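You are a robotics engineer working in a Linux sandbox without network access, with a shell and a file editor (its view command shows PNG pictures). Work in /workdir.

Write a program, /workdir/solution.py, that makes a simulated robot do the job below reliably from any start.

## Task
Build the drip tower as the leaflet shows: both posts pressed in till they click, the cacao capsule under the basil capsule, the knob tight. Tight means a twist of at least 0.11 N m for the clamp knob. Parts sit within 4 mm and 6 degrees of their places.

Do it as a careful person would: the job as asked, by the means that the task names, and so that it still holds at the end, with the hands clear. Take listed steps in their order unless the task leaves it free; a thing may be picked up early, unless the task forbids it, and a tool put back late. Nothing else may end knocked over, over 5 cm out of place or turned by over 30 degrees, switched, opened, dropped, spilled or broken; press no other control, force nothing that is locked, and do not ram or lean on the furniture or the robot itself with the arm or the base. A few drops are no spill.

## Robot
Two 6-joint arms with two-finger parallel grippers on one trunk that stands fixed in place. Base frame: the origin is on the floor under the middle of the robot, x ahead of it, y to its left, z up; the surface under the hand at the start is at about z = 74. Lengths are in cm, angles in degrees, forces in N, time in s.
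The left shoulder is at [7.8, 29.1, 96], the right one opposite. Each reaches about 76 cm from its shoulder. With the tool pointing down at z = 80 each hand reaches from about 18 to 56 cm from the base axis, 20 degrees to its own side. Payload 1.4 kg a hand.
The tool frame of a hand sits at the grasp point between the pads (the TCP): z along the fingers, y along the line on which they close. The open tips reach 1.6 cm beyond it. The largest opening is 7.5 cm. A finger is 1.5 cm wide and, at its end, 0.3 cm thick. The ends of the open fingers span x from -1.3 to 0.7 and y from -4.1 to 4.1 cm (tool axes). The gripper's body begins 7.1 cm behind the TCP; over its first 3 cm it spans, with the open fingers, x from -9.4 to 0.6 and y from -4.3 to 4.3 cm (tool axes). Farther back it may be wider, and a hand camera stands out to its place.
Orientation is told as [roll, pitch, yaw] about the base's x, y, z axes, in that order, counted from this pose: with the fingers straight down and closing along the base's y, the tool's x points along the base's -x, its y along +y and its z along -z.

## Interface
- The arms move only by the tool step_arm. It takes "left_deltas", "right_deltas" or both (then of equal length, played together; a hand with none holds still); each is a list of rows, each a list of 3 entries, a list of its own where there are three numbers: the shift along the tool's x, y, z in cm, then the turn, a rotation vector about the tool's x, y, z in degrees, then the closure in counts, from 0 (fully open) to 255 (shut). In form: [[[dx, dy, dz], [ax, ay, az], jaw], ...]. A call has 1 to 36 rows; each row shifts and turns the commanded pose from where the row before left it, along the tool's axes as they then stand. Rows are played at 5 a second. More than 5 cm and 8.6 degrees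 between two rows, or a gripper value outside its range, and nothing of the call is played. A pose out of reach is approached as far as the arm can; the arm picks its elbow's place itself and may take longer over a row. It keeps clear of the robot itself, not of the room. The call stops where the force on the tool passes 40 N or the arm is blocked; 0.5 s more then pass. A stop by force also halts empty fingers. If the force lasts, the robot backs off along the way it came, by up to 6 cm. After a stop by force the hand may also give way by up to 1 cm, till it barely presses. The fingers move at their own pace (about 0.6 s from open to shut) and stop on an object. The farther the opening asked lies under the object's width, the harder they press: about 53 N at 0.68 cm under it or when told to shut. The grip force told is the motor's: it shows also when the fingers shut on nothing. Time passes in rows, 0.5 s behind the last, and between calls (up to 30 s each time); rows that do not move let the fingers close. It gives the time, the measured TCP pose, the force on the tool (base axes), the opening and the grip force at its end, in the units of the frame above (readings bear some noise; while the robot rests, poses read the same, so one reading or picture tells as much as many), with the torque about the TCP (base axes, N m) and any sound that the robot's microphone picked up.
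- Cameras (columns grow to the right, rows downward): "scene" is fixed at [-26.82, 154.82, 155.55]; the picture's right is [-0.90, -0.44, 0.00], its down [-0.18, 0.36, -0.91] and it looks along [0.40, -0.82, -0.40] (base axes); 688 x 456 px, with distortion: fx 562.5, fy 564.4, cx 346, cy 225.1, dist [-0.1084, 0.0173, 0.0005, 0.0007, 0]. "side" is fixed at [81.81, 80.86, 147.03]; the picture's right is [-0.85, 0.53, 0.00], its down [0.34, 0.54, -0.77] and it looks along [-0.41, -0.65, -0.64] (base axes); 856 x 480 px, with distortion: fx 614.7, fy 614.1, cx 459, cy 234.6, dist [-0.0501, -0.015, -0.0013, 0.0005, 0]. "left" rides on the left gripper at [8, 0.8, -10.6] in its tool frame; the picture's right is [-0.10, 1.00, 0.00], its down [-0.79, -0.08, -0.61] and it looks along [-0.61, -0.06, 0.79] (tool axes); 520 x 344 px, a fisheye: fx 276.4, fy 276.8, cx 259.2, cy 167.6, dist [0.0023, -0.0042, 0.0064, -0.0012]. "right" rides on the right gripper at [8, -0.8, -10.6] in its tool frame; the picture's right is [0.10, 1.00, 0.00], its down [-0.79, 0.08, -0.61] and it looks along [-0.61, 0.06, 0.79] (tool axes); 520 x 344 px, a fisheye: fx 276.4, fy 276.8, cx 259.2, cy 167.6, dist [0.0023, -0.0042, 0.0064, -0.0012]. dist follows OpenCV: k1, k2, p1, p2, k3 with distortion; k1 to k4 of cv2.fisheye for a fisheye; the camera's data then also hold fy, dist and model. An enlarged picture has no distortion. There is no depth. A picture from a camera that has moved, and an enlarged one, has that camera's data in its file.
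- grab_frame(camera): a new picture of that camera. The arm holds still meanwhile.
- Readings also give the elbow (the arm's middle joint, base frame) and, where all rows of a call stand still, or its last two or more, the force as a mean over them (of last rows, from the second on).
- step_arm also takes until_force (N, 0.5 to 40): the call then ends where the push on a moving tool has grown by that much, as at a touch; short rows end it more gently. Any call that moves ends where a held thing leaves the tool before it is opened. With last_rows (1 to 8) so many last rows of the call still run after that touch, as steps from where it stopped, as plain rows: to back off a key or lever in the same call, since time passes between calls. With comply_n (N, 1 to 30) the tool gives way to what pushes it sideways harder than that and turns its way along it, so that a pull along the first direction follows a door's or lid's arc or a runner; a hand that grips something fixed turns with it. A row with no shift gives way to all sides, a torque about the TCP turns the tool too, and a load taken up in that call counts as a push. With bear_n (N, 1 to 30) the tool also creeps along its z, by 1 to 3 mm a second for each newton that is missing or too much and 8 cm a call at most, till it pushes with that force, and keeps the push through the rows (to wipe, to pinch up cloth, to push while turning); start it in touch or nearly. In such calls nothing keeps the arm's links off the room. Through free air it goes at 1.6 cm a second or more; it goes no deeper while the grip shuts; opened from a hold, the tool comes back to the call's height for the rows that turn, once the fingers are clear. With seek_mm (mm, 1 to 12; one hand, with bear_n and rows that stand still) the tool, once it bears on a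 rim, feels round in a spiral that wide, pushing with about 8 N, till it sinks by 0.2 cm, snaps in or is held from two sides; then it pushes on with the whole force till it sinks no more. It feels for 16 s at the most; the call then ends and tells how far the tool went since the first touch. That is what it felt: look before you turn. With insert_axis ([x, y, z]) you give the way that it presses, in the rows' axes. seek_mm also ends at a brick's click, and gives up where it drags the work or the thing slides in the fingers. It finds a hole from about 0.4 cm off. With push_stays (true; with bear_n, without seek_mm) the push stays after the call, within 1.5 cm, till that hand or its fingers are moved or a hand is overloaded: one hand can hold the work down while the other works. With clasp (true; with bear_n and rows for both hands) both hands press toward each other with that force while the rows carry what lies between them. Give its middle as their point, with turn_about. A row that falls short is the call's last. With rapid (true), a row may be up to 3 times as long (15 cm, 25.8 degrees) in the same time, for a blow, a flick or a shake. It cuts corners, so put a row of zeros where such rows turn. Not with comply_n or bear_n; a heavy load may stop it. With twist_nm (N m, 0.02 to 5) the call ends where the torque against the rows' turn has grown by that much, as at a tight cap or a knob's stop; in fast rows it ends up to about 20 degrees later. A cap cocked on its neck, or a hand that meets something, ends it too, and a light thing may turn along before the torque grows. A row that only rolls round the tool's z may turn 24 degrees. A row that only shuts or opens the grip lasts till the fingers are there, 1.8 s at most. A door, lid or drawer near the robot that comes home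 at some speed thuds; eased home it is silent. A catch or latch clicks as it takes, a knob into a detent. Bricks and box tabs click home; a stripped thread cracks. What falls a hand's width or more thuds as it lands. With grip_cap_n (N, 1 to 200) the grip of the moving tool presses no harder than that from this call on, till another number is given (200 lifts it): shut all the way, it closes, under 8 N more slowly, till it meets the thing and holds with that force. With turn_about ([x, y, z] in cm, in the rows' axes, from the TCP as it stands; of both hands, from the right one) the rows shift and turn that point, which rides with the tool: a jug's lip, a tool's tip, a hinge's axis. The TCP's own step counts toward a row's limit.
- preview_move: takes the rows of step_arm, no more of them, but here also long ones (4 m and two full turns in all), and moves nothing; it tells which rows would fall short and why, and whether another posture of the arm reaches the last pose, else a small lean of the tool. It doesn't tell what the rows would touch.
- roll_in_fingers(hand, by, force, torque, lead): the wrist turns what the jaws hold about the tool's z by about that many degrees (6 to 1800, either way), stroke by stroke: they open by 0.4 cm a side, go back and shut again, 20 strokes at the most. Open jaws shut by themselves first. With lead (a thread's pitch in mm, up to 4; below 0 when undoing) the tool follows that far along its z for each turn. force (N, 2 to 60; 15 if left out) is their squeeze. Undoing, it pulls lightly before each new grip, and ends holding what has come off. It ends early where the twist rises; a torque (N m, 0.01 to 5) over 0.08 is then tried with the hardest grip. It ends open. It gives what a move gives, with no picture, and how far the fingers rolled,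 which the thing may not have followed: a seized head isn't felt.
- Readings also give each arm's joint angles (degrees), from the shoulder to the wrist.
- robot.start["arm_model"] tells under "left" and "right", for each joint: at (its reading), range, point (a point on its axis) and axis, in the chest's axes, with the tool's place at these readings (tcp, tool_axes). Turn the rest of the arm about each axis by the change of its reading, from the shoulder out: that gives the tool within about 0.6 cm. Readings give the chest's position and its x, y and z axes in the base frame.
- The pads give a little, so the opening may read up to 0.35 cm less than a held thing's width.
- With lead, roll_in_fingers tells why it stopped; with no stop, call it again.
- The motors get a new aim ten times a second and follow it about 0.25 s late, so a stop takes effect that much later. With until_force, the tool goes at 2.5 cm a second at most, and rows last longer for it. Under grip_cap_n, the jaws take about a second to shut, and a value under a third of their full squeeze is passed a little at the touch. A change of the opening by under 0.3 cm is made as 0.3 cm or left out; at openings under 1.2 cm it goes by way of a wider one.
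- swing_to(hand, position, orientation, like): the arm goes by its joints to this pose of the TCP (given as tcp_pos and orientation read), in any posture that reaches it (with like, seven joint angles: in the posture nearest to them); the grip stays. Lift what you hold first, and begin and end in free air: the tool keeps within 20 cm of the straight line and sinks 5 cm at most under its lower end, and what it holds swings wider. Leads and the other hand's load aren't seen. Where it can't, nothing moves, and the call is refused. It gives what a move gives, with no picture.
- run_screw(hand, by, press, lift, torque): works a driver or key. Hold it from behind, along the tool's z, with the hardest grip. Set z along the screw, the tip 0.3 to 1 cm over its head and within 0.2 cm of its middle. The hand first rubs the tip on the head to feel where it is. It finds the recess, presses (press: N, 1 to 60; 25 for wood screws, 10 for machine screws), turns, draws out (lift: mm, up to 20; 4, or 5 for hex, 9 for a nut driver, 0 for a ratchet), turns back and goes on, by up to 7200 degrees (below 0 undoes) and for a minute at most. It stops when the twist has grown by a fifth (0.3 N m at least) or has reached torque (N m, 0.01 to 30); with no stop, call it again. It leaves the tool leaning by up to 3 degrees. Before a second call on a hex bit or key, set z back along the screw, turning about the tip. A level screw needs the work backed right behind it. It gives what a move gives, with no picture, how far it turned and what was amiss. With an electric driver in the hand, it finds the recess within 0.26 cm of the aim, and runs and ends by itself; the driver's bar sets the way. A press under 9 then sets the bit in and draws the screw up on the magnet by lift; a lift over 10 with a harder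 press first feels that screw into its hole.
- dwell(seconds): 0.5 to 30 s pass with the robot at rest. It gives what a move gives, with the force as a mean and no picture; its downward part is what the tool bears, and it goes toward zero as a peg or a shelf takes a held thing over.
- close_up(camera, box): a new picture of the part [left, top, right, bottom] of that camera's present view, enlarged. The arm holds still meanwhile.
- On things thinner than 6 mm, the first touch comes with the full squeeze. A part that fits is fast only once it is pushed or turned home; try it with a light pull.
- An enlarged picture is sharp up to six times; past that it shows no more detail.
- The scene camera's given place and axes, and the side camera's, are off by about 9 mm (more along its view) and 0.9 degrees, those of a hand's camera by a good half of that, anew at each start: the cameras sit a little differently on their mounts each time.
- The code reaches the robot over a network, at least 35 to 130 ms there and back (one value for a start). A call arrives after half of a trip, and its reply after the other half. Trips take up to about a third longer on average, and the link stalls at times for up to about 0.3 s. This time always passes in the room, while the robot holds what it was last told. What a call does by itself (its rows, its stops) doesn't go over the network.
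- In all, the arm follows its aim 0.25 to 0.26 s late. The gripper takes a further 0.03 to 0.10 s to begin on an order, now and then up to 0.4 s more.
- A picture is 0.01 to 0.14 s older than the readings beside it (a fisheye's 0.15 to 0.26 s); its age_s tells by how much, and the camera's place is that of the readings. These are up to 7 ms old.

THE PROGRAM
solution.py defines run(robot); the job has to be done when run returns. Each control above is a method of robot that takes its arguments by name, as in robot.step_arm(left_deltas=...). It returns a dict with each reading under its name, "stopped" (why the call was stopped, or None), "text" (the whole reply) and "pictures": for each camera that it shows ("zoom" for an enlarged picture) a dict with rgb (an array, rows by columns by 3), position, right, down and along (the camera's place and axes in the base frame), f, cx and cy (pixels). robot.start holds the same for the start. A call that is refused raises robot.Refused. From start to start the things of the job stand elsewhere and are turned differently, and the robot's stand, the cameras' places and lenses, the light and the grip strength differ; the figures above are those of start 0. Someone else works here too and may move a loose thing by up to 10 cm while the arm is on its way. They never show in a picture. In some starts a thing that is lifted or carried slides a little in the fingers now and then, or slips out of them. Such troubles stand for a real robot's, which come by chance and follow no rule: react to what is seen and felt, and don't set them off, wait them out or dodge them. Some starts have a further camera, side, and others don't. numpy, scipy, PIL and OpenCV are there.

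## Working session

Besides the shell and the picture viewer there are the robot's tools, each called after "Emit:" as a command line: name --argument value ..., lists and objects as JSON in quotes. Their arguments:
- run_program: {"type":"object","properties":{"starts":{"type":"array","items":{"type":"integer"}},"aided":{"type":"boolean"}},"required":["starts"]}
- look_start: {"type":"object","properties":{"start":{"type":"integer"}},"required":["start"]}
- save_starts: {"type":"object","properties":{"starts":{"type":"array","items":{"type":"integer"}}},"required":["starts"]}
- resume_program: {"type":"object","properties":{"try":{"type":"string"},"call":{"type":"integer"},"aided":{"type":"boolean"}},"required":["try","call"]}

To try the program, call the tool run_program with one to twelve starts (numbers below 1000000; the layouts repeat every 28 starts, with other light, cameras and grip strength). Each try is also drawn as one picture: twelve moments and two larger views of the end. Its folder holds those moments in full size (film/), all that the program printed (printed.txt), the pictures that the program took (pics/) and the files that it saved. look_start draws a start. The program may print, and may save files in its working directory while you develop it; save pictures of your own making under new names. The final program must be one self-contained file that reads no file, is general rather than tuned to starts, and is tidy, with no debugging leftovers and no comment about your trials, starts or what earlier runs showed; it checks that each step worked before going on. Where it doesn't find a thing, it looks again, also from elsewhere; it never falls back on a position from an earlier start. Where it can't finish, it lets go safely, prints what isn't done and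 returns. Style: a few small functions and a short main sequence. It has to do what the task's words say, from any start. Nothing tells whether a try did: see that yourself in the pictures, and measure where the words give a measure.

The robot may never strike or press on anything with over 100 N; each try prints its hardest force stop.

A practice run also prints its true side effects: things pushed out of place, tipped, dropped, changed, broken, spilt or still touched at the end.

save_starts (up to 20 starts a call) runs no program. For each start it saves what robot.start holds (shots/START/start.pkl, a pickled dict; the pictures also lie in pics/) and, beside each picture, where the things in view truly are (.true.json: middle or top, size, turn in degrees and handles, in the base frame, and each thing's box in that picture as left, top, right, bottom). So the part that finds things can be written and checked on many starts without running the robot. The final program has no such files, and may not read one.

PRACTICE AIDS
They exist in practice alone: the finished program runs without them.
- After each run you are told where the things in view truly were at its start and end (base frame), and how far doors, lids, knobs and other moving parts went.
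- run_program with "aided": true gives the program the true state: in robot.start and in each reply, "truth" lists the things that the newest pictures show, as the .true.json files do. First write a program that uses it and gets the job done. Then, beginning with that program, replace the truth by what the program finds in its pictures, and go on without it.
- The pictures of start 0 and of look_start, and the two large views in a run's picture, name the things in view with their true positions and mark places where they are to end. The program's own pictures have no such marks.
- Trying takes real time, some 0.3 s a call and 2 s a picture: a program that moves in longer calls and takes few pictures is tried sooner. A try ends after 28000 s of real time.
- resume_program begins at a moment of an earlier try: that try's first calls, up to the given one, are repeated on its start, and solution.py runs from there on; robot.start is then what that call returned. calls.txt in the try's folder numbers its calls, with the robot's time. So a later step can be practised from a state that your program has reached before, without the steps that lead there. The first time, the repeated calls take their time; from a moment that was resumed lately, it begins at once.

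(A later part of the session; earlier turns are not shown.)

View /workdir/tmp/a.png

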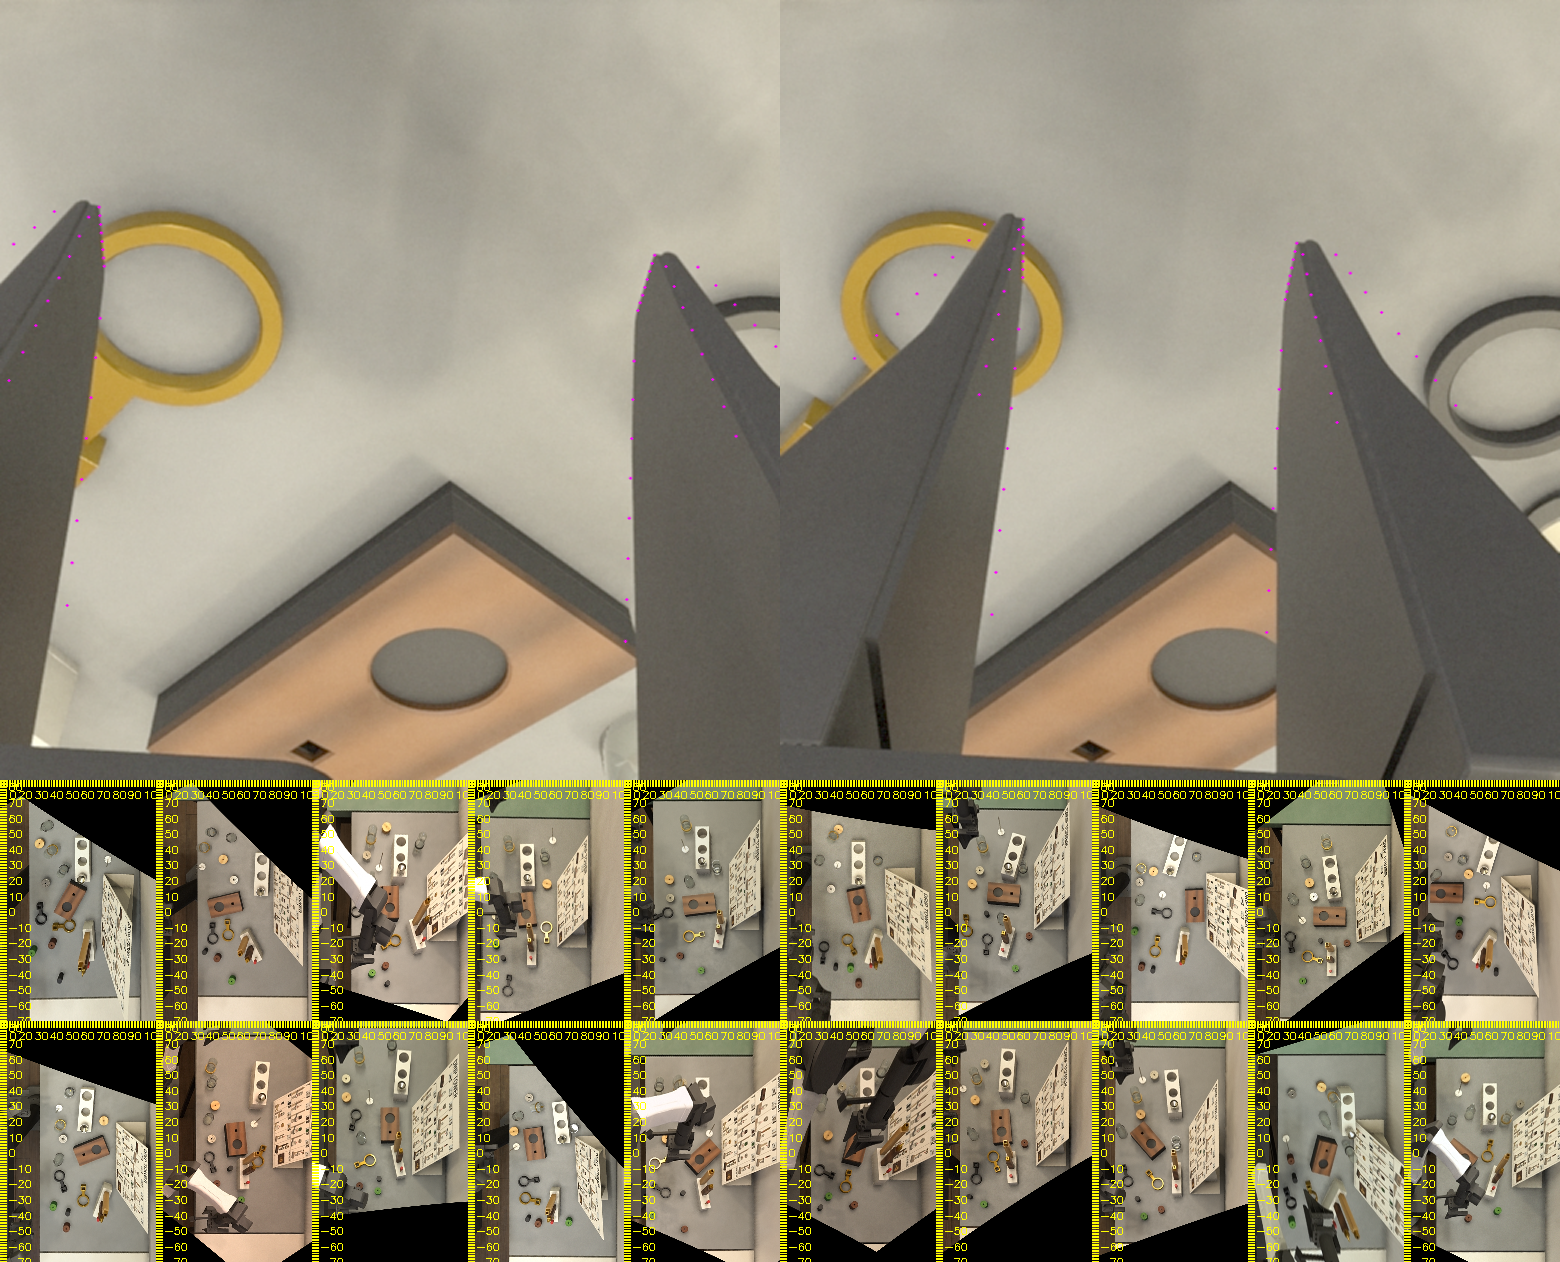

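```bash
cd /workdir; ls; wc -l dev/*.py; ls runs
```

```text
dev
pics
runs
shots
solution.py
start0
tmp
   27 dev/armmodel.py
   53 dev/ba.py
   11 dev/cal4.py
   90 dev/geo.py
   48 dev/kin.py
   10 dev/kin0.py
   19 dev/layouts.py
    9 dev/mont.py
   59 dev/mv.py
   42 dev/parts0.py
   37 dev/t1.py
   18 dev/t2.py
   10 dev/t3.py
   13 dev/t4.py
  446 total
002_start0
003_start0
004_start0
005_start0
006_start0
007_start0
007_start15
007_start4
008_start4
```

```bash
cd /workdir/dev; cat kin.py geo.py
```

```text
import numpy as np
from scipy.spatial.transform import Rotation
R0=np.diag([-1.,1,-1])
SIDE={'left':1,'right':-1}
def rot(axis,deg):
    v=np.zeros(3); v['xyz'.index(axis)]=np.radians(deg); return Rotation.from_rotvec(v).as_matrix()
def pose(R=np.eye(3),p=(0,0,0)):
    T=np.eye(4); T[:3,:3]=R; T[:3,3]=p; return T
def rpy(o): return Rotation.from_euler('xyz',o,degrees=True).as_matrix()@R0
def torpy(R): return Rotation.from_matrix(R@R0).as_euler('xyz',degrees=True)
LO=np.array([-148,-88,2,-88,2,-118.]); HI=np.array([173,118,175,88,178,118.])
def chain(h,q):
    """frames after each joint; q = six readings (without the dummy third)"""
    s=SIDE[h]
    T1=pose(rot('z',-s*q[0]),(6,30*s,96))
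    T2=T1@pose(rot('y',q[1]),(2,0,0))
    T3=T2@pose(rot('y',q[2]-13.77),(0,0,26.4))
    T4=T3@pose(rot('y',q[3]+13.77),(0,0,25.225))
    T5=T4@pose(rot('x',-s*(q[4]-90)),(0,0,7.4))
    T6=T5@pose(rot('z',-s*q[5]))
    return [T1,T2,T3,T4,T5,T6,T6@pose(p=(4.4,0,16.63))]
def fk(h,q): return chain(h,q)[-1]
def ik(h,T):
    s=SIDE[h]; R=T[:3,:3]; W=T[:3,3]-R@[4.4,0,16.63]-[6,30*s,96]
    a=np.degrees(np.arctan2(W[1],W[0])); M=rot('z',-a)@R
    phi,b,c=Rotation.from_matrix(M).as_euler('YXZ',degrees=True); phi%=360
    r=np.hypot(W[0],W[1])-2-7.4*np.sin(np.radians(phi)); z=W[2]-7.4*np.cos(np.radians(phi))
    d=np.hypot(r,z); k=(d*d-26.4**2-25.225**2)/(2*26.4*25.225)
    if abs(k)>1: return None
    e=np.arccos(k); q2=np.degrees(np.arctan2(r,z)-np.arctan2(25.225*np.sin(e),26.4+25.225*np.cos(e))); q3=np.degrees(e)+13.77
    return np.array([-s*a,q2,q3,phi-q2-q3,90-s*b,-s*c])
def ok(q,m=3): return q is not None and (q>LO+m).all() and (q<HI-m).all() and q[2]>25
def grip_pose(p,az,tilt,roll=0): return pose(rot('z',az)@rot('y',-tilt)@R0@rot('z',roll),p)
def joints(r,h): q=r[h+'_joint angles']; return np.array(q[:2]+q[3:])
def tcp(r,h): return pose(rpy(r[h+'_orientation']),r[h+'_tcp_pos'])
if __name__=='__main__':
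    import pickle
    for s in range(6):
        st=pickle.load(open(f'/workdir/shots/{s}/start.pkl','rb'))
        for h in SIDE:
            q=joints(st,h); T=tcp(st,h); print(np.abs(fk(h,q)-T).max().round(3), (ik(h,T)-q).round(2))
    print('radial reach (min,max) from J1 axis for tilt, z')
    for z in (75,80,85,90,95,100,105,110,115):
        row=[]
        for t in (-20,0,15,30,45,60,75,90):
            rs=[r for r in np.arange(8,80,.5) if ok(ik('left',grip_pose((6+r,30,z),0,t)))]
            row.append(f'{t}:{min(rs):.0f}-{max(rs):.0f}' if rs else f'{t}:none')
        print(z,'  '.join(row))
from mv import *
from scipy.spatial import ConvexHull
def apply(T,X): return X@T[:3,:3].T+T[:3,3]
def twist(d): return pose(Rotation.from_rotvec(d[3:]).as_matrix(),d[:3])
class Shape:
    def __init__(s): s.P=np.zeros((0,3)); s.D=np.zeros((0,3)); s.walls=[]; s.solids=[]
    def add(s,P,D): s.P=np.vstack([s.P,P]); s.D=np.vstack([s.D,D]); return s
    def line(s,a,b,n=None):
        a,b=np.array(a,float),np.array(b,float); L=np.linalg.norm(b-a); n=n or 8
        return s.add(a+np.outer(np.linspace(.12,.88,n),b-a),np.tile((b-a)/L,(n,1)))
    def circle(s,r,z,x=0,n=36):
        a=np.arange(n)*2*np.pi/n; c,d=np.cos(a),np.sin(a)
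        return s.add(np.c_[x+r*c,r*d,z+0*a],np.c_[-d,c,0*a])
    def corners(s,w,d,z,x=0): return np.array([[x+i*w/2,j*d/2,z] for i,j in((1,1),(-1,1),(-1,-1),(1,-1))])
    def rect(s,w,d,z,x=0,n=8):
        c=s.corners(w,d,z,x)
        for i in range(4): s.line(c[i],c[i-1],n)
        return s
    def solid(s,V,bore=0,x=0):
        E=ConvexHull(V).equations; E=E[np.unique(E.round(3),axis=0,return_index=True)[1]]
        c=V.mean(0); s.solids.append((E,bore,x,c,np.linalg.norm(V-c,axis=1).max())); return s
    def block(s,w,d,z0,z1,x=0,n=8,foot=True,bore=0):
        a,b=s.corners(w,d,z0,x),s.corners(w,d,z1,x)
        for i in range(4): s.line(a[i],b[i],max(3,n//2))
        if foot: s.rect(w,d,z0,x,n)
        return s.rect(w,d,z1,x,n).solid(np.vstack([a,b]),bore,x)
    def drum(s,r,z0,z1,x=0,bore=0,r1=None,ends=(1,1)):
        r1=r if r1 is None else r1; a=np.arange(20)*np.pi/10
        if ends[0]: s.circle(r,z0,x)
        if ends[1]: s.circle(r1,z1,x)
        s.walls.append((x,r,z0,r1,z1))
        return s.solid(np.vstack([np.c_[x+q*np.cos(a),q*np.sin(a),z+0*a] for q,z in((r,z0),(r1,z1))]),bore,x)
    def edges(s,eye):
        P,D=[s.P],[s.D]
        for x,r0,z0,r1,z1 in s.walls:
            e=eye-[x,0,0]; k=(r0+(r1-r0)*(e[2]-z0)/(z1-z0))/np.hypot(e[0],e[1])
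            for sg in(1,-1):
                a=np.arctan2(e[1],e[0])+sg*np.arccos(np.clip(k,-1,1)); u=np.array([np.cos(a),np.sin(a),0])
                A,B=u*r0+[x,0,z0],u*r1+[x,0,z1]; n=6
                P.append(A+np.outer(np.linspace(.15,.85,n),B-A)); D.append(np.tile((B-A)/np.linalg.norm(B-A),(n,1)))
        return np.vstack(P),np.vstack(D)
def blocked(X,eye,shape,T,grow):
    Ti=inv(T); X=apply(Ti,X); e=apply(Ti,eye); V=e-X; out=np.zeros(len(X),bool); L2=(V*V).sum(1)
    for E,bore,x,c,rad in shape.solids:
        u=np.clip(((c-X)*V).sum(1)/L2,0,1); i=np.flatnonzero(np.linalg.norm(X+u[:,None]*V-c,axis=1)<rad+abs(grow))
        if not len(i): continue
        d=X[i]@E[:,:3].T+E[:,3]-grow; k=V[i]@E[:,:3].T; k[np.abs(k)<1e-9]=1e-9; t=-d/k
        t0=np.maximum(np.where(k<0,t,0).max(1),0); t1=np.minimum(np.where(k>0,t,1).min(1),1); hit=t0<t1
        if bore:
            r=[np.hypot(X[i,0]+t*V[i,0]-x,X[i,1]+t*V[i,1]) for t in(t0,t1)]; hit&=np.maximum(*r)>bore-grow
        out[i]|=hit
    return out
def field(p,sig=1.):
    I=cv2.GaussianBlur(p['rgb'].astype(np.float32),(0,0),sig)
    gx,gy=cv2.Sobel(I,-1,1,0,scale=1/8),cv2.Sobel(I,-1,0,1,scale=1/8)
    xx,xy,yy=(gx*gx).sum(2),(gx*gy).sum(2),(gy*gy).sum(2); n=xx+yy+(1.5+I.mean(2)*.03)**2
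    return np.dstack([(xx-yy)/n,2*xy/n])
def visible(p,C,shape,T,others):
    eye=C[:3,3]; P,D=shape.edges(apply(inv(T),eye)); X=apply(T,P); Xc=apply(inv(C),X)
    u=to_px(p,Xc); v=to_px(p,Xc+.01*D@(C[:3,:3].T@T[:3,:3]).T)-u; L=np.linalg.norm(v,axis=1)+1e-9
    H,W=p['rgb'].shape[:2]; i=np.flatnonzero((Xc[:,2]>2)&(u[:,0]>3)&(u[:,0]<W-4)&(u[:,1]>3)&(u[:,1]<H-4)&(L>.002*p['f']/np.linalg.norm(Xc,axis=1)))
    if len(i): i=i[~blocked(X[i],eye,shape,T,-.03)]
    for S,U,g in others:
        if len(i): i=i[~blocked(X[i],eye,S,U,g)]
    return i,P[i],u[i],np.c_[-v[i,1],v[i,0]]/L[i,None]
def shift_scores(F,u,n,R,step=1):
    s=np.arange(-R,R+1,step); H,W=F.shape[:2]; k=np.round(u).astype(int)
    G=np.pad(F,((R,R),(R,R),(0,0))); w=np.c_[n[:,0]**2-n[:,1]**2,2*n[:,0]*n[:,1]]; out=0
    for (x,y),c in zip(k,w): out=out+G[y:y+2*R+1:step,x:x+2*R+1:step]@c
    return s,out/len(u)
def peaks(p,u,n,R):
    if 'smooth' not in p: p['smooth']=cv2.GaussianBlur(p['rgb'].astype(np.float32),(0,0),.7)
    s=np.arange(-R-2,R+3); t=np.c_[n[:,1],-n[:,0]]; prof=0
    for k in(-1.5,0,1.5):
        m=((u+k*t)[:,None]+s[:,None]*n[:,None]).astype(np.float32)
        prof=prof+cv2.remap(p['smooth'],m[...,0],m[...,1],cv2.INTER_LINEAR,borderMode=cv2.BORDER_REPLICATE)/3
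    g=np.linalg.norm(prof[:,2:]-prof[:,:-2],axis=2)/2; a,b,c=g[:,:-2],g[:,1:-1],g[:,2:]
    top=(b>a)&(b>=c); off=s[2:-2]+np.where(top,.5*(a-c)/np.minimum(a-2*b+c,-1e-6),0)
    k=b/(2+.04*prof[:,2:-2].mean(2)); return off,top*k*k/(1+k*k)*(k>.5)
def pull(off,w,at,sig):
    d=off-at[:,None]; W=w*np.exp(-.5*(d/sig)**2); S=W.sum(1); return (W*d).sum(1)/(S+1e-9),S/(S+.15)
def grads(p,C,X,n):
    Xc=apply(inv(C),X); u=to_px(p,Xc); g=np.stack([((to_px(p,Xc+1e-3*e)-u)*n).sum(1)*1e3 for e in np.eye(3)],1)
    return u,g@C[:3,:3].T
def wrench(T,X,g): return np.c_[g@T[:3,:3],np.cross(X-T[:3,3],g)@T[:3,:3]]
def draw(p,us,k=1,col=(255,0,255)):
    im=cv2.resize(p['rgb'][:,:,::-1],None,fx=k,fy=k,interpolation=cv2.INTER_CUBIC)
    for u in us:
        for x,y in u: cv2.circle(im,(int((x*k+(k-1)/2)*16),int((y*k+(k-1)/2)*16)),14,col,-1,cv2.LINE_AA,4)
    return im
```

```bash
cd /workdir/dev; cat parts0.py armmodel.py mv.py cal4.py
```

```text
from geo import *
DIM=dict(bw=20,bd=11.6,bh=3,wood=2.4,rx=3.6,rr=3.1,sx=-4.7,sw=1.7,
 cr=2.0,ch=2.15,cb=.33, lr=2.9,lh=1.55,l0=.6,lb=.45, pr=2.65,ph=1.55,p0=.6,pb=.55,
 aw=3.2,ah=1.6,ai=2.3,ar=3.5,ari=2.8,Ar=3.8,Ari=3.1,at=1.0,ad=8.5,an=1.8,
 gr=2.55,gh=6.9,gf=3.0,g0=2.6,g1=3.1, Gr=2.85,Gh=7.4,Gf=3.3,G0=2.7,G1=3.2,
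 fr=2.9,f1=3.2,fn=1.58,f2=5.4,fh=6.5, ur=2.5,uh=3.1,u1=2.2, tr=2.2,th=.3,ts=.28,tH=7.1,
 kr=1.55,kh=2.6,k0=1.3,kb=1.4, pw=2.8,P0=2.2,P1=13.6,Pt=2.0,PH=15.2,Ph=1.5, S0=2.2,S1=10.4,SH=11.9,Ss=.4,ST=13.1, Fa=-23,Fb=3.25,Fd=8.4,Fh=4.6,F1=-8.8,F2=-18.6,Fr1=2.8,Fr2=3.1,Ql=19.6,Qd=5.6,Qh=4.6,nr=.87,n0=6.4,nh=8.0)
def shapes(d):
    class D: pass
    o=D(); o.__dict__.update(d); d=o; S={}
    S['tower base']=Shape().block(d.bw,d.bd,0,d.bh,n=20,foot=False).rect(d.bw,d.bd,d.wood,n=20).circle(d.rr,d.bh,d.rx).rect(d.sw,d.sw,d.bh,d.sx,4)
    for n in('cacao capsule','basil capsule'): S[n]=Shape().drum(d.cr,0,d.ch).circle(d.cb,d.ch,n=12)
    S['reservoir lid']=Shape().drum(d.lr,d.l0,d.lh).circle(d.lb,d.lh,n=12)
    S['drip spreader']=Shape().drum(d.pr,d.p0,d.ph).circle(d.pb,d.ph,n=12)
    for n,r,ri,x0 in(('small ring arm',d.ar,d.ari,-5.2),('large ring arm',d.Ar,d.Ari,-5.35)):
        s=Shape().block(d.aw,d.aw,0,d.ah,x0,5).rect(d.ai,d.ai,d.ah,x0,4).drum(r,0,d.at,x0+d.ad,ri).circle(ri,d.at,x0+d.ad).circle(ri,0,x0+d.ad)
        for y in(-1,1):
            for z in(0,d.at): s.line((x0+1.6,y*d.an/2,z),(x0+d.ad-r,y*d.an/2,z))
        S[n]=s.solid(np.vstack([s.corners(3.8,d.an,z,x0+3.4) for z in(0,d.at)]))
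    S['infusion glass']=Shape().drum(d.gr,d.g1,d.gh,ends=(0,1)).drum(d.gf,d.g0,d.g1).drum(d.gr,0.3,d.g0,ends=(0,0))
    S['rum reservoir']=Shape().drum(d.Gr,d.G1,d.Gh,ends=(0,1)).drum(d.Gf,d.G0,d.G1).drum(d.Gr,0.5,d.G0,ends=(0,0))
    S['small flask']=Shape().drum(d.fr,0,d.f1,ends=(1,0)).drum(d.fr,d.f1,d.f2,r1=d.fn,ends=(0,0)).drum(d.fn,d.f2,d.fh,ends=(0,1))
    S['drip funnel']=Shape().drum(d.ur,d.u1,d.uh)
    S['stem filter']=Shape().drum(d.tr,0,d.th,ends=(0,1)).drum(d.ts,d.th,d.tH,ends=(0,0))
    S['clamp knob']=Shape().drum(d.kr,d.k0,d.kh,ends=(0,1)).drum(d.kb,0,d.k0,ends=(1,0))
    S['long post']=Shape().block(d.pw,d.pw,d.P0,d.P1).block(d.Pt,d.Pt,d.P1,d.PH,n=5).rect(d.Ph,d.Ph,d.PH,n=4)
    S['short post']=Shape().block(d.pw,d.pw,d.S0,d.S1).block(d.Pt,d.Pt,d.S1,d.SH,n=5).drum(d.Ss,d.SH,d.ST,ends=(0,0))
    S['valve needle']=Shape().drum(d.nr,d.n0,d.nh)
    S['funnel rack']=Shape().block(d.Fb-d.Fa,d.Fd,0,d.Fh,(d.Fa+d.Fb)/2,16,foot=False).circle(d.Fr1,d.Fh,d.F1).circle(d.Fr2,d.Fh,d.F2)
    S['post rack']=Shape().block(d.Ql,d.Qd,0,d.Qh,0,16,foot=False)
    return S
def bodies(TR):
    B={n:true_pose(t) for n,t in TR.items()}
    for n,m in(('funnel rack','drip funnel'),('post rack','short post')): B[n]=B[m].copy(); B[n][2,3]=74
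    return B
def true_pose(t): return pose(rot('z',t['yaw']),(*t['centre'][:2],t['foot_top_z'][0]))
def gripper(w=7.5):
    s=Shape()
    for y in(1,-1):
        a=w/2*y
        s.solid(np.array([[.7,a,1.7],[-1.3,a,1.7],[.7,a+.4*y,1.7],[-1.3,a+.4*y,1.7],[.7,a,-7.1],[-6,a,-7.1],[.7,a+3.4*y,-6],[-6,a+3*y,-7.1]]))
    return s.solid(np.vstack([s.corners(10.4,13,z,-4.4) for z in(-6.3,-13)]))
from geo import *
from scipy.optimize import least_squares
AX=lambda h:[np.array(a,float) for a in([0,0,-SIDE[h]],[0,1,0],[0,1,0],[0,1,0],[-SIDE[h],0,0],[0,0,-SIDE[h]])]
def levers(h,q):
    F=chain(h,q); c=apply(F[5],np.array([0,0,7.]))
    return np.array([-np.cross(T[:3,:3]@a,c-T[:3,3])[2] for T,a in zip(F,AX(h))])
def model(h,C0,Kc,x,mode):
    q=ik(h,C0@inv(Kc)); dq=x[:6]+x[6:12]*levers(h,q)/30*('s' in mode)
    T=fk(h,q+dq)@Kc@twist(np.r_[x[12:15],np.radians(x[15:18])])
    if 'b' in mode: T=pose(p=(6,30*SIDE[h],92))@twist(np.r_[x[18:21],np.radians(x[21:24])])@pose(p=(-6,-30*SIDE[h],-92))@T
    return T
def err(A,B): return np.r_[A[:3,3]-B[:3,3],np.degrees(Rotation.from_matrix(A[:3,:3]@B[:3,:3].T).as_rotvec())]
def calib(h,data,Kc,mode):
    sg=np.array([3]*6+[2]*6+[.5]*3+[.6]*3+[.5]*3+[1]*3)
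    f=lambda x:np.concatenate([err(model(h,C0,Kc,x,mode),C)/[.08,.08,.08,.15,.15,.15] for C0,C in data]+[x/sg])
    x=least_squares(f,np.zeros(24),loss='soft_l1').x; E=np.array([err(model(h,C0,Kc,x,mode),C) for C0,C in data]); return x,E
def mount(st,h): return inv(tcp(st,h))@cam_pose(st['pictures'][h])
def ortho(T):
    T=T.copy(); T[:3,:3]=Rotation.from_matrix(T[:3,:3]).as_matrix(); return T
if __name__=='__main__':
  np.set_printoptions(precision=2,suppress=True,linewidth=170)
  for s in(0,4,15):
    R=f'../runs/007_start{s}'; out=pickle.load(open(R+'/cams.pkl','rb')); st=pickle.load(open(R+'/start.pkl','rb'))
    for h in SIDE:
        data=[(ortho(o[2]),ortho(o[3])) for o in out if o[0]==h and o[4]>.66]; Kc=ortho(mount(st,h))
        for mode in('','s','sb'):
            x,E=calib(h,data,Kc,mode); print(s,h,len(data),mode.ljust(2),'rms',1.5*np.median(np.abs(E),0),'off',x[:6],'sag',x[7:11],'mount',x[12:18],x[18:] if 'b' in mode else '')
from kin import *
import time, pickle
inv=np.linalg.inv
def rows_between(poses,jaw):
    out=[]
    for A,B in zip(poses,poses[1:]):
        D=inv(A)@B; out.append([D[:3,3].round(4).tolist(),np.degrees(Rotation.from_matrix(D[:3,:3]).as_rotvec()).round(4).tolist(),int(jaw)])
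    return out
def gap(A,B): 
    D=inv(A)@B; return np.linalg.norm(D[:3,3]),np.degrees(Rotation.from_matrix(D[:3,:3]).magnitude())
class Bot:
    def __init__(s,robot):
        s.robot=robot; s.r=robot.start; s.jaw={'left':0,'right':0}; s.log=[]; s.t0=time.time()
    def tcp(s,h): return tcp(s.r,h)
    def play(s,h,poses,**kw):
        rows=rows_between(poses,s.jaw[h])
        for i in range(0,len(rows),36):
            s.r=s.robot.step_arm(**{h+'_deltas':rows[i:i+36]},**kw)
            if s.r['stopped']: print('STOP',s.r['stopped']); break
        return s.r
    def joint_move(s,h,T,step=3.5):
        A=s.tcp(h); qa,qb=ik(h,A),ik(h,T); assert ok(qb,1),qb
        n=1
        while True:
            P=[fk(h,qa+(qb-qa)*u) for u in np.linspace(0,1,n+1)]
            g=np.max([gap(a,b) for a,b in zip(P,P[1:])],0)
            if g[0]<step and g[1]<7.5: break
            n+=1
        return s.play(h,P)
    def line(s,h,T,step=2.,**kw):
        A=s.tcp(h); d,a=gap(A,T); n=max(1,int(np.ceil(max(d/step,a/5))))
        rv=Rotation.from_matrix(A[:3,:3].T@T[:3,:3]).as_rotvec()
        return s.play(h,[pose(A[:3,:3]@Rotation.from_rotvec(rv*u).as_matrix(),A[:3,3]+(T[:3,3]-A[:3,3])*u) for u in np.linspace(0,1,n+1)],**kw)
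    def grip(s,h,jaw,**kw):
        s.jaw[h]=jaw; s.r=s.robot.step_arm(**{h+'_deltas':[[[0,0,0],[0,0,0],int(jaw)]]},**kw); return s.r
    def show(s,h,tag=''):
        r=s.r; print(tag,'t',r['t'],r[h+'_tcp_pos'],r[h+'_orientation'],r[h+'_joint angles'],'F',r[h+'_wrist_force'],'w',r[h+'_gripper_width'],r[h+'_finger_force'],r['stopped'],'wall %.0f'%(time.time()-s.t0),flush=True)
    def snap(s,cam,box=None,tag=''):
        r=s.robot.grab_frame(camera=cam) if box is None else s.robot.close_up(camera=cam,box=[int(round(b)) for b in box])
        p=list(r['pictures'].values())[0]
        s.log.append(dict(cam=cam,box=box,tag=tag,pic=p,read={k:v for k,v in s.r.items() if k not in('pictures','truth')},truth=r.get('truth'),text=r['text'])); return p
    def save(s): pickle.dump(s.log,open('log.pkl','wb'))
import cv2
def cam_pose(p): return pose(np.c_[p['right'],p['down'],p['along']],p['position'])
def to_px(p,X):
    X=np.asarray(X,float); x,y,z=X[...,0],X[...,1],X[...,2]; r=np.hypot(x,y)+1e-9; k=p.get('dist')
    if p.get('model')=='fisheye':
        t=np.arctan2(r,z); s=t*(1+k[0]*t**2+k[1]*t**4+k[2]*t**6+k[3]*t**8)/r; u,v=x*s,y*s
    else:
        u,v=x/z,y/z
        if p.get('model')=='radial':
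            r2=u*u+v*v; s=1+k[0]*r2+k[1]*r2**2+k[4]*r2**3
            u,v=u*s+2*k[2]*u*v+k[3]*(r2+2*u*u),v*s+k[2]*(r2+2*v*v)+2*k[3]*u*v
    return np.stack([p['f']*u+p['cx'],p.get('fy',p['f'])*v+p['cy']],-1)
def proj(p,X,C=None):
    C=cam_pose(p) if C is None else C
    return to_px(p,(np.asarray(X,float)-C[:3,3])@C[:3,:3])
def truths(start):
    return {t['name']:t for t in start['truth']}
from armmodel import *
dim,bods,cams=pickle.load(open('/workdir/dev/ba.pkl','rb'))
CAL={}
for h in SIDE:
    cs=[c for c in cams if c['s']==4 and c['h']==h]; Kc=inv(cs[0]['K']); CAL[h]=(calib(h,[(c['C0'],c['C']) for c in cs],Kc,'sb')[0],Kc)
def true_cam(h,p): x,Kc=CAL[h]; return model(h,ortho(cam_pose(p)),Kc,x,'sb')
def true_tcp(h,T): x,Kc=CAL[h]; x=x.copy(); x[12:18]=0; return model(h,T@Kc,Kc,x,'sb')@inv(Kc)
def aim(h,W):
    T=W.copy()
    for _ in range(5): T=W@inv(true_tcp(h,T))@T
    return T
```

View /workdir/start0/pics/000_scene.png

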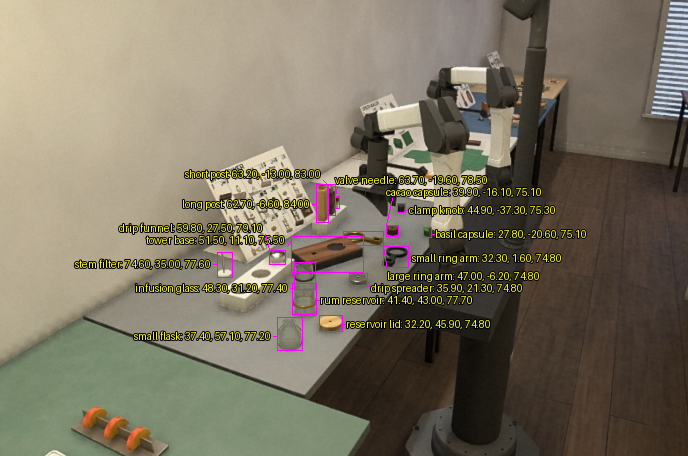

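View /workdir/start0/pics/000_side.png

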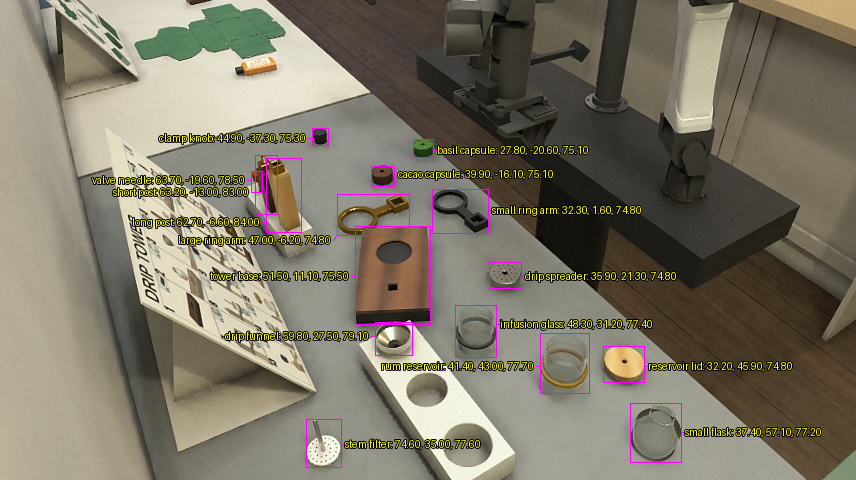

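```bash
cd /workdir; ls tmp pics | head -100; cat dev/layouts.py dev/ba.py; python3 -c "
import pickle
dim,b,c=pickle.load(open('dev/ba.pkl','rb')); print({k:round(float(v),2) for k,v in dim.items()})"
```

```text
pics:

tmp:
a.png
b.png
m_left_0.png
m_left_1.png
m_scene_0.png
m_scene_1.png
m_side_0.png
m_side_1.png
scene.png
side.png
t15.txt
t4.txt
from parts0 import *
import json,glob
def truth(s):
    th={}
    for f in glob.glob(f'/workdir/shots/{s}/pics/*.true.json'):
        for t in json.load(open(f))['things']: th[t['name']]=t
    return th
if __name__=='__main__':
  S=shapes(pickle.load(open('ba.pkl','rb'))[0]); ims=[]; k=3.6
  for s in range(20):
    B=bodies(truth(s)); im=np.full((int(72*k),int(125*k),3),235,np.uint8); px=lambda X:np.c_[(68-X[:,1])*k,(86-X[:,0])*k].astype(np.int32)
    for x in(20,30,40,50,60,70,80): cv2.line(im,*map(tuple,px(np.array([[x,70],[x,-60]])).tolist()),(215,215,215))
    cv2.line(im,*map(tuple,px(np.array([[10,0],[90,0]])).tolist()),(215,215,215))
    for y in(30,-30): cv2.circle(im,tuple(px(np.array([[6,y]]))[0].tolist()),int(48*k),(200,170,120))
    for n in list(S)[::-1]:
        P=apply(B[n],S[n].P); c={'tower base':(40,90,170),'basil capsule':(0,160,0),'large ring arm':(0,170,220),'rum reservoir':(0,170,220),'small flask':(200,120,0),'stem filter':(200,0,200)}.get(n,(90,90,90))
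        for u in px(P): cv2.circle(im,tuple(u.tolist()),1,c,-1)
    cv2.putText(im,str(s),(4,16),0,.6,(0,0,255),2); im[-1]=0; im[:,-1]=0; ims.append(im)
  cv2.imwrite('../tmp/a.png',np.vstack([np.hstack(ims[i:i+4]) for i in range(0,20,4)]))
from parts0 import *
from armmodel import *
import scipy.sparse as sp
np.set_printoptions(precision=2,suppress=True,linewidth=170)
G=gripper(); cams=[]; bods={}; B0={}
for s in(0,4,15):
    R=f'../runs/007_start{s}'; L=pickle.load(open(R+'/log.pkl','rb')); out=pickle.load(open(R+'/cams.pkl','rb')); st=pickle.load(open(R+'/start.pkl','rb'))
    for n,T in bodies(truths(st)).items(): bods[s,n]=T; B0[s,n]=T.copy()
    for h in SIDE:
        Kc=ortho(mount(st,h)); x,E=calib(h,[(ortho(o[2]),ortho(o[3])) for o in out if o[0]==h and o[4]>.66],Kc,'sb')
        for o in out:
            if o[0]==h: cams.append(dict(s=s,h=h,C0=ortho(o[2]),C=model(h,ortho(o[2]),Kc,x,'sb'),pics=[l['pic'] for l in L[o[5]+1:o[5]+3]],K=inv(Kc)))
    for o in out:
        if o[1] is None: cams.append(dict(s=s,h=o[0],C0=ortho(o[2]),C=ortho(o[3]),pics=[l['pic'] for l in L if l['cam']==o[0] and l['box'] is not None],K=None))
    del L
dim=dict(DIM); keys=list(dim); bk=list(bods); nb=len(bk); N=6*len(cams)+6*nb+len(keys)
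for sig in(4,3,2,1.5,1.2,1,1):
    S=shapes(dim); dS={}
    for j,k in enumerate(keys):
        S2=shapes({**dim,k:dim[k]+.001})
        for n in S:
            e=np.array([9.,7,20])
            if np.abs(S2[n].edges(e)[0]-S[n].edges(e)[0]).max()>1e-6: dS.setdefault(n,[]).append((j,S2[n]))
    H=np.zeros((N,N)); b=np.zeros(N); stat={}
    for ci,c in enumerate(cams):
        C=c['C']; s=c['s']
        for p in c['pics']:
            for n in S:
                T=bods[s,n]; occ=[(S[m],bods[s,m],.05) for m in S if m!=n and not('rack' in m and T[2,3]>74.2) and np.linalg.norm(bods[s,m][:3,3]-T[:3,3])<30]+([(G,C@c['K'],.6)] if c['K'] is not None else [])
                i,P,u,nn=visible(p,C,S[n],T,occ)
                if len(i)<5: continue
                X=apply(T,P); off,w=peaks(p,u,nn,int(3*sig)+1); r,cf=pull(off,w,0*u[:,0],sig); _,g=grads(p,C,X,nn); eye=apply(inv(T),C[:3,3])
                J=np.c_[-wrench(C,X,g),wrench(T,X,g),np.array([((S2.edges(eye)[0][i]-P)*(g@T[:3,:3])).sum(1)*1e3 for j,S2 in dS[n]]).T]
                k=6*len(cams)+6*bk.index((s,n)); idx=np.r_[6*ci:6*ci+6,k:k+6,[N-len(keys)+j for j,_ in dS[n]]]
                H[np.ix_(idx,idx)]+=(J.T*cf)@J*.1; b[idx]+=J.T@(cf*r)*.1*1.3; stat.setdefault(n,[]).append(cf.mean())
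            p.pop('smooth',None)
        H[6*ci:6*ci+6,6*ci:6*ci+6]+=np.diag([10]*3+[1e4]*3)
    for j,k in enumerate(bk):
        D=inv(B0[k])@bods[k]; d=np.r_[D[:3,3],Rotation.from_matrix(D[:3,:3]).as_rotvec()]; loose=k[1] in('rum reservoir','valve needle')
        W=1/np.array([.03,.03,.002 if B0[k][2,3]<74.1 and not loose else .03,.05 if loose else .0005,.05 if loose else .0005,.005])**2
        if 'rack' in k[1]: W[:2]=1/.05**2
        a=6*len(cams)+6*j; H[a:a+6,a:a+6]+=np.diag(W); b[a:a+6]-=W*d
    a=N-len(keys); H[a:,a:]+=np.eye(len(keys))*25
    x=np.linalg.solve(H,b)
    for ci,c in enumerate(cams): c['C']=c['C']@twist(x[6*ci:6*ci+6])
    for j,k in enumerate(bk): a=6*len(cams)+6*j; bods[k]=bods[k]@twist(x[a:a+6])
    for j,k in enumerate(keys): dim[k]+=x[N-len(keys)+j]
    print(sig,np.abs(x[-len(keys):]).max(),flush=True)
print({n:round(float(np.mean(v)),2) for n,v in stat.items()}); print(', '.join(f'{k}={v:.3f}' for k,v in dim.items()))
pickle.dump((dim,bods,[{k:v for k,v in c.items() if k!='pics'} for c in cams]),open('ba.pkl','wb'))
for s in(0,4,15):
    for h in SIDE:
        cs=[c for c in cams if c['s']==s and c['h']==h]; x,E=calib(h,[(c['C0'],c['C']) for c in cs],inv(cs[0]['K']),'sb'); print(s,h,'rms',E.std(0),'off',x[:6],'sag',x[7:11],'mount',x[12:18],x[18:])
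{'bw': 19.98, 'bd': 11.59, 'bh': 2.95, 'wood': 2.38, 'rx': 3.53, 'rr': 3.01, 'sx': -4.98, 'sw': 1.42, 'cr': 2.16, 'ch': 2.12, 'cb': 0.37, 'lr': 2.88, 'lh': 1.5, 'l0': 0.57, 'lb': 0.3, 'pr': 2.56, 'ph': 1.58, 'p0': 0.49, 'pb': 0.5, 'aw': 3.18, 'ah': 1.55, 'ai': 2.1, 'ar': 3.47, 'ari': 2.71, 'Ar': 3.75, 'Ari': 3.01, 'at': 0.95, 'ad': 8.5, 'an': 1.79, 'gr': 2.42, 'gh': 6.77, 'gf': 2.99, 'g0': 3.46, 'g1': 3.46, 'Gr': 2.73, 'Gh': 7.3, 'Gf': 3.3, 'G0': 3.26, 'G1': 3.26, 'fr': 2.79, 'f1': 3.68, 'fn': 1.5, 'f2': 5.54, 'fh': 6.42, 'ur': 2.38, 'uh': 3.09, 'u1': 1.81, 'tr': 2.18, 'th': 0.43, 'ts': 0.29, 'tH': 7.1, 'kr': 1.55, 'kh': 2.48, 'k0': 1.3, 'kb': 1.39, 'pw': 2.79, 'P0': 2.11, 'P1': 13.57, 'Pt': 1.86, 'PH': 15.18, 'Ph': 1.41, 'S0': 2.04, 'S1': 10.33, 'SH': 11.78, 'Ss': 0.36, 'ST': 13.1, 'Fa': -23.04, 'Fb': 3.0, 'Fd': 8.4, 'Fh': 4.44, 'F1': -9.02, 'F2': -18.81, 'Fr1': 2.73, 'Fr2': 3.02, 'Ql': 19.0, 'Qd': 5.58, 'Qh': 4.47, 'nr': 0.85, 'n0': 6.49, 'nh': 7.9}
```

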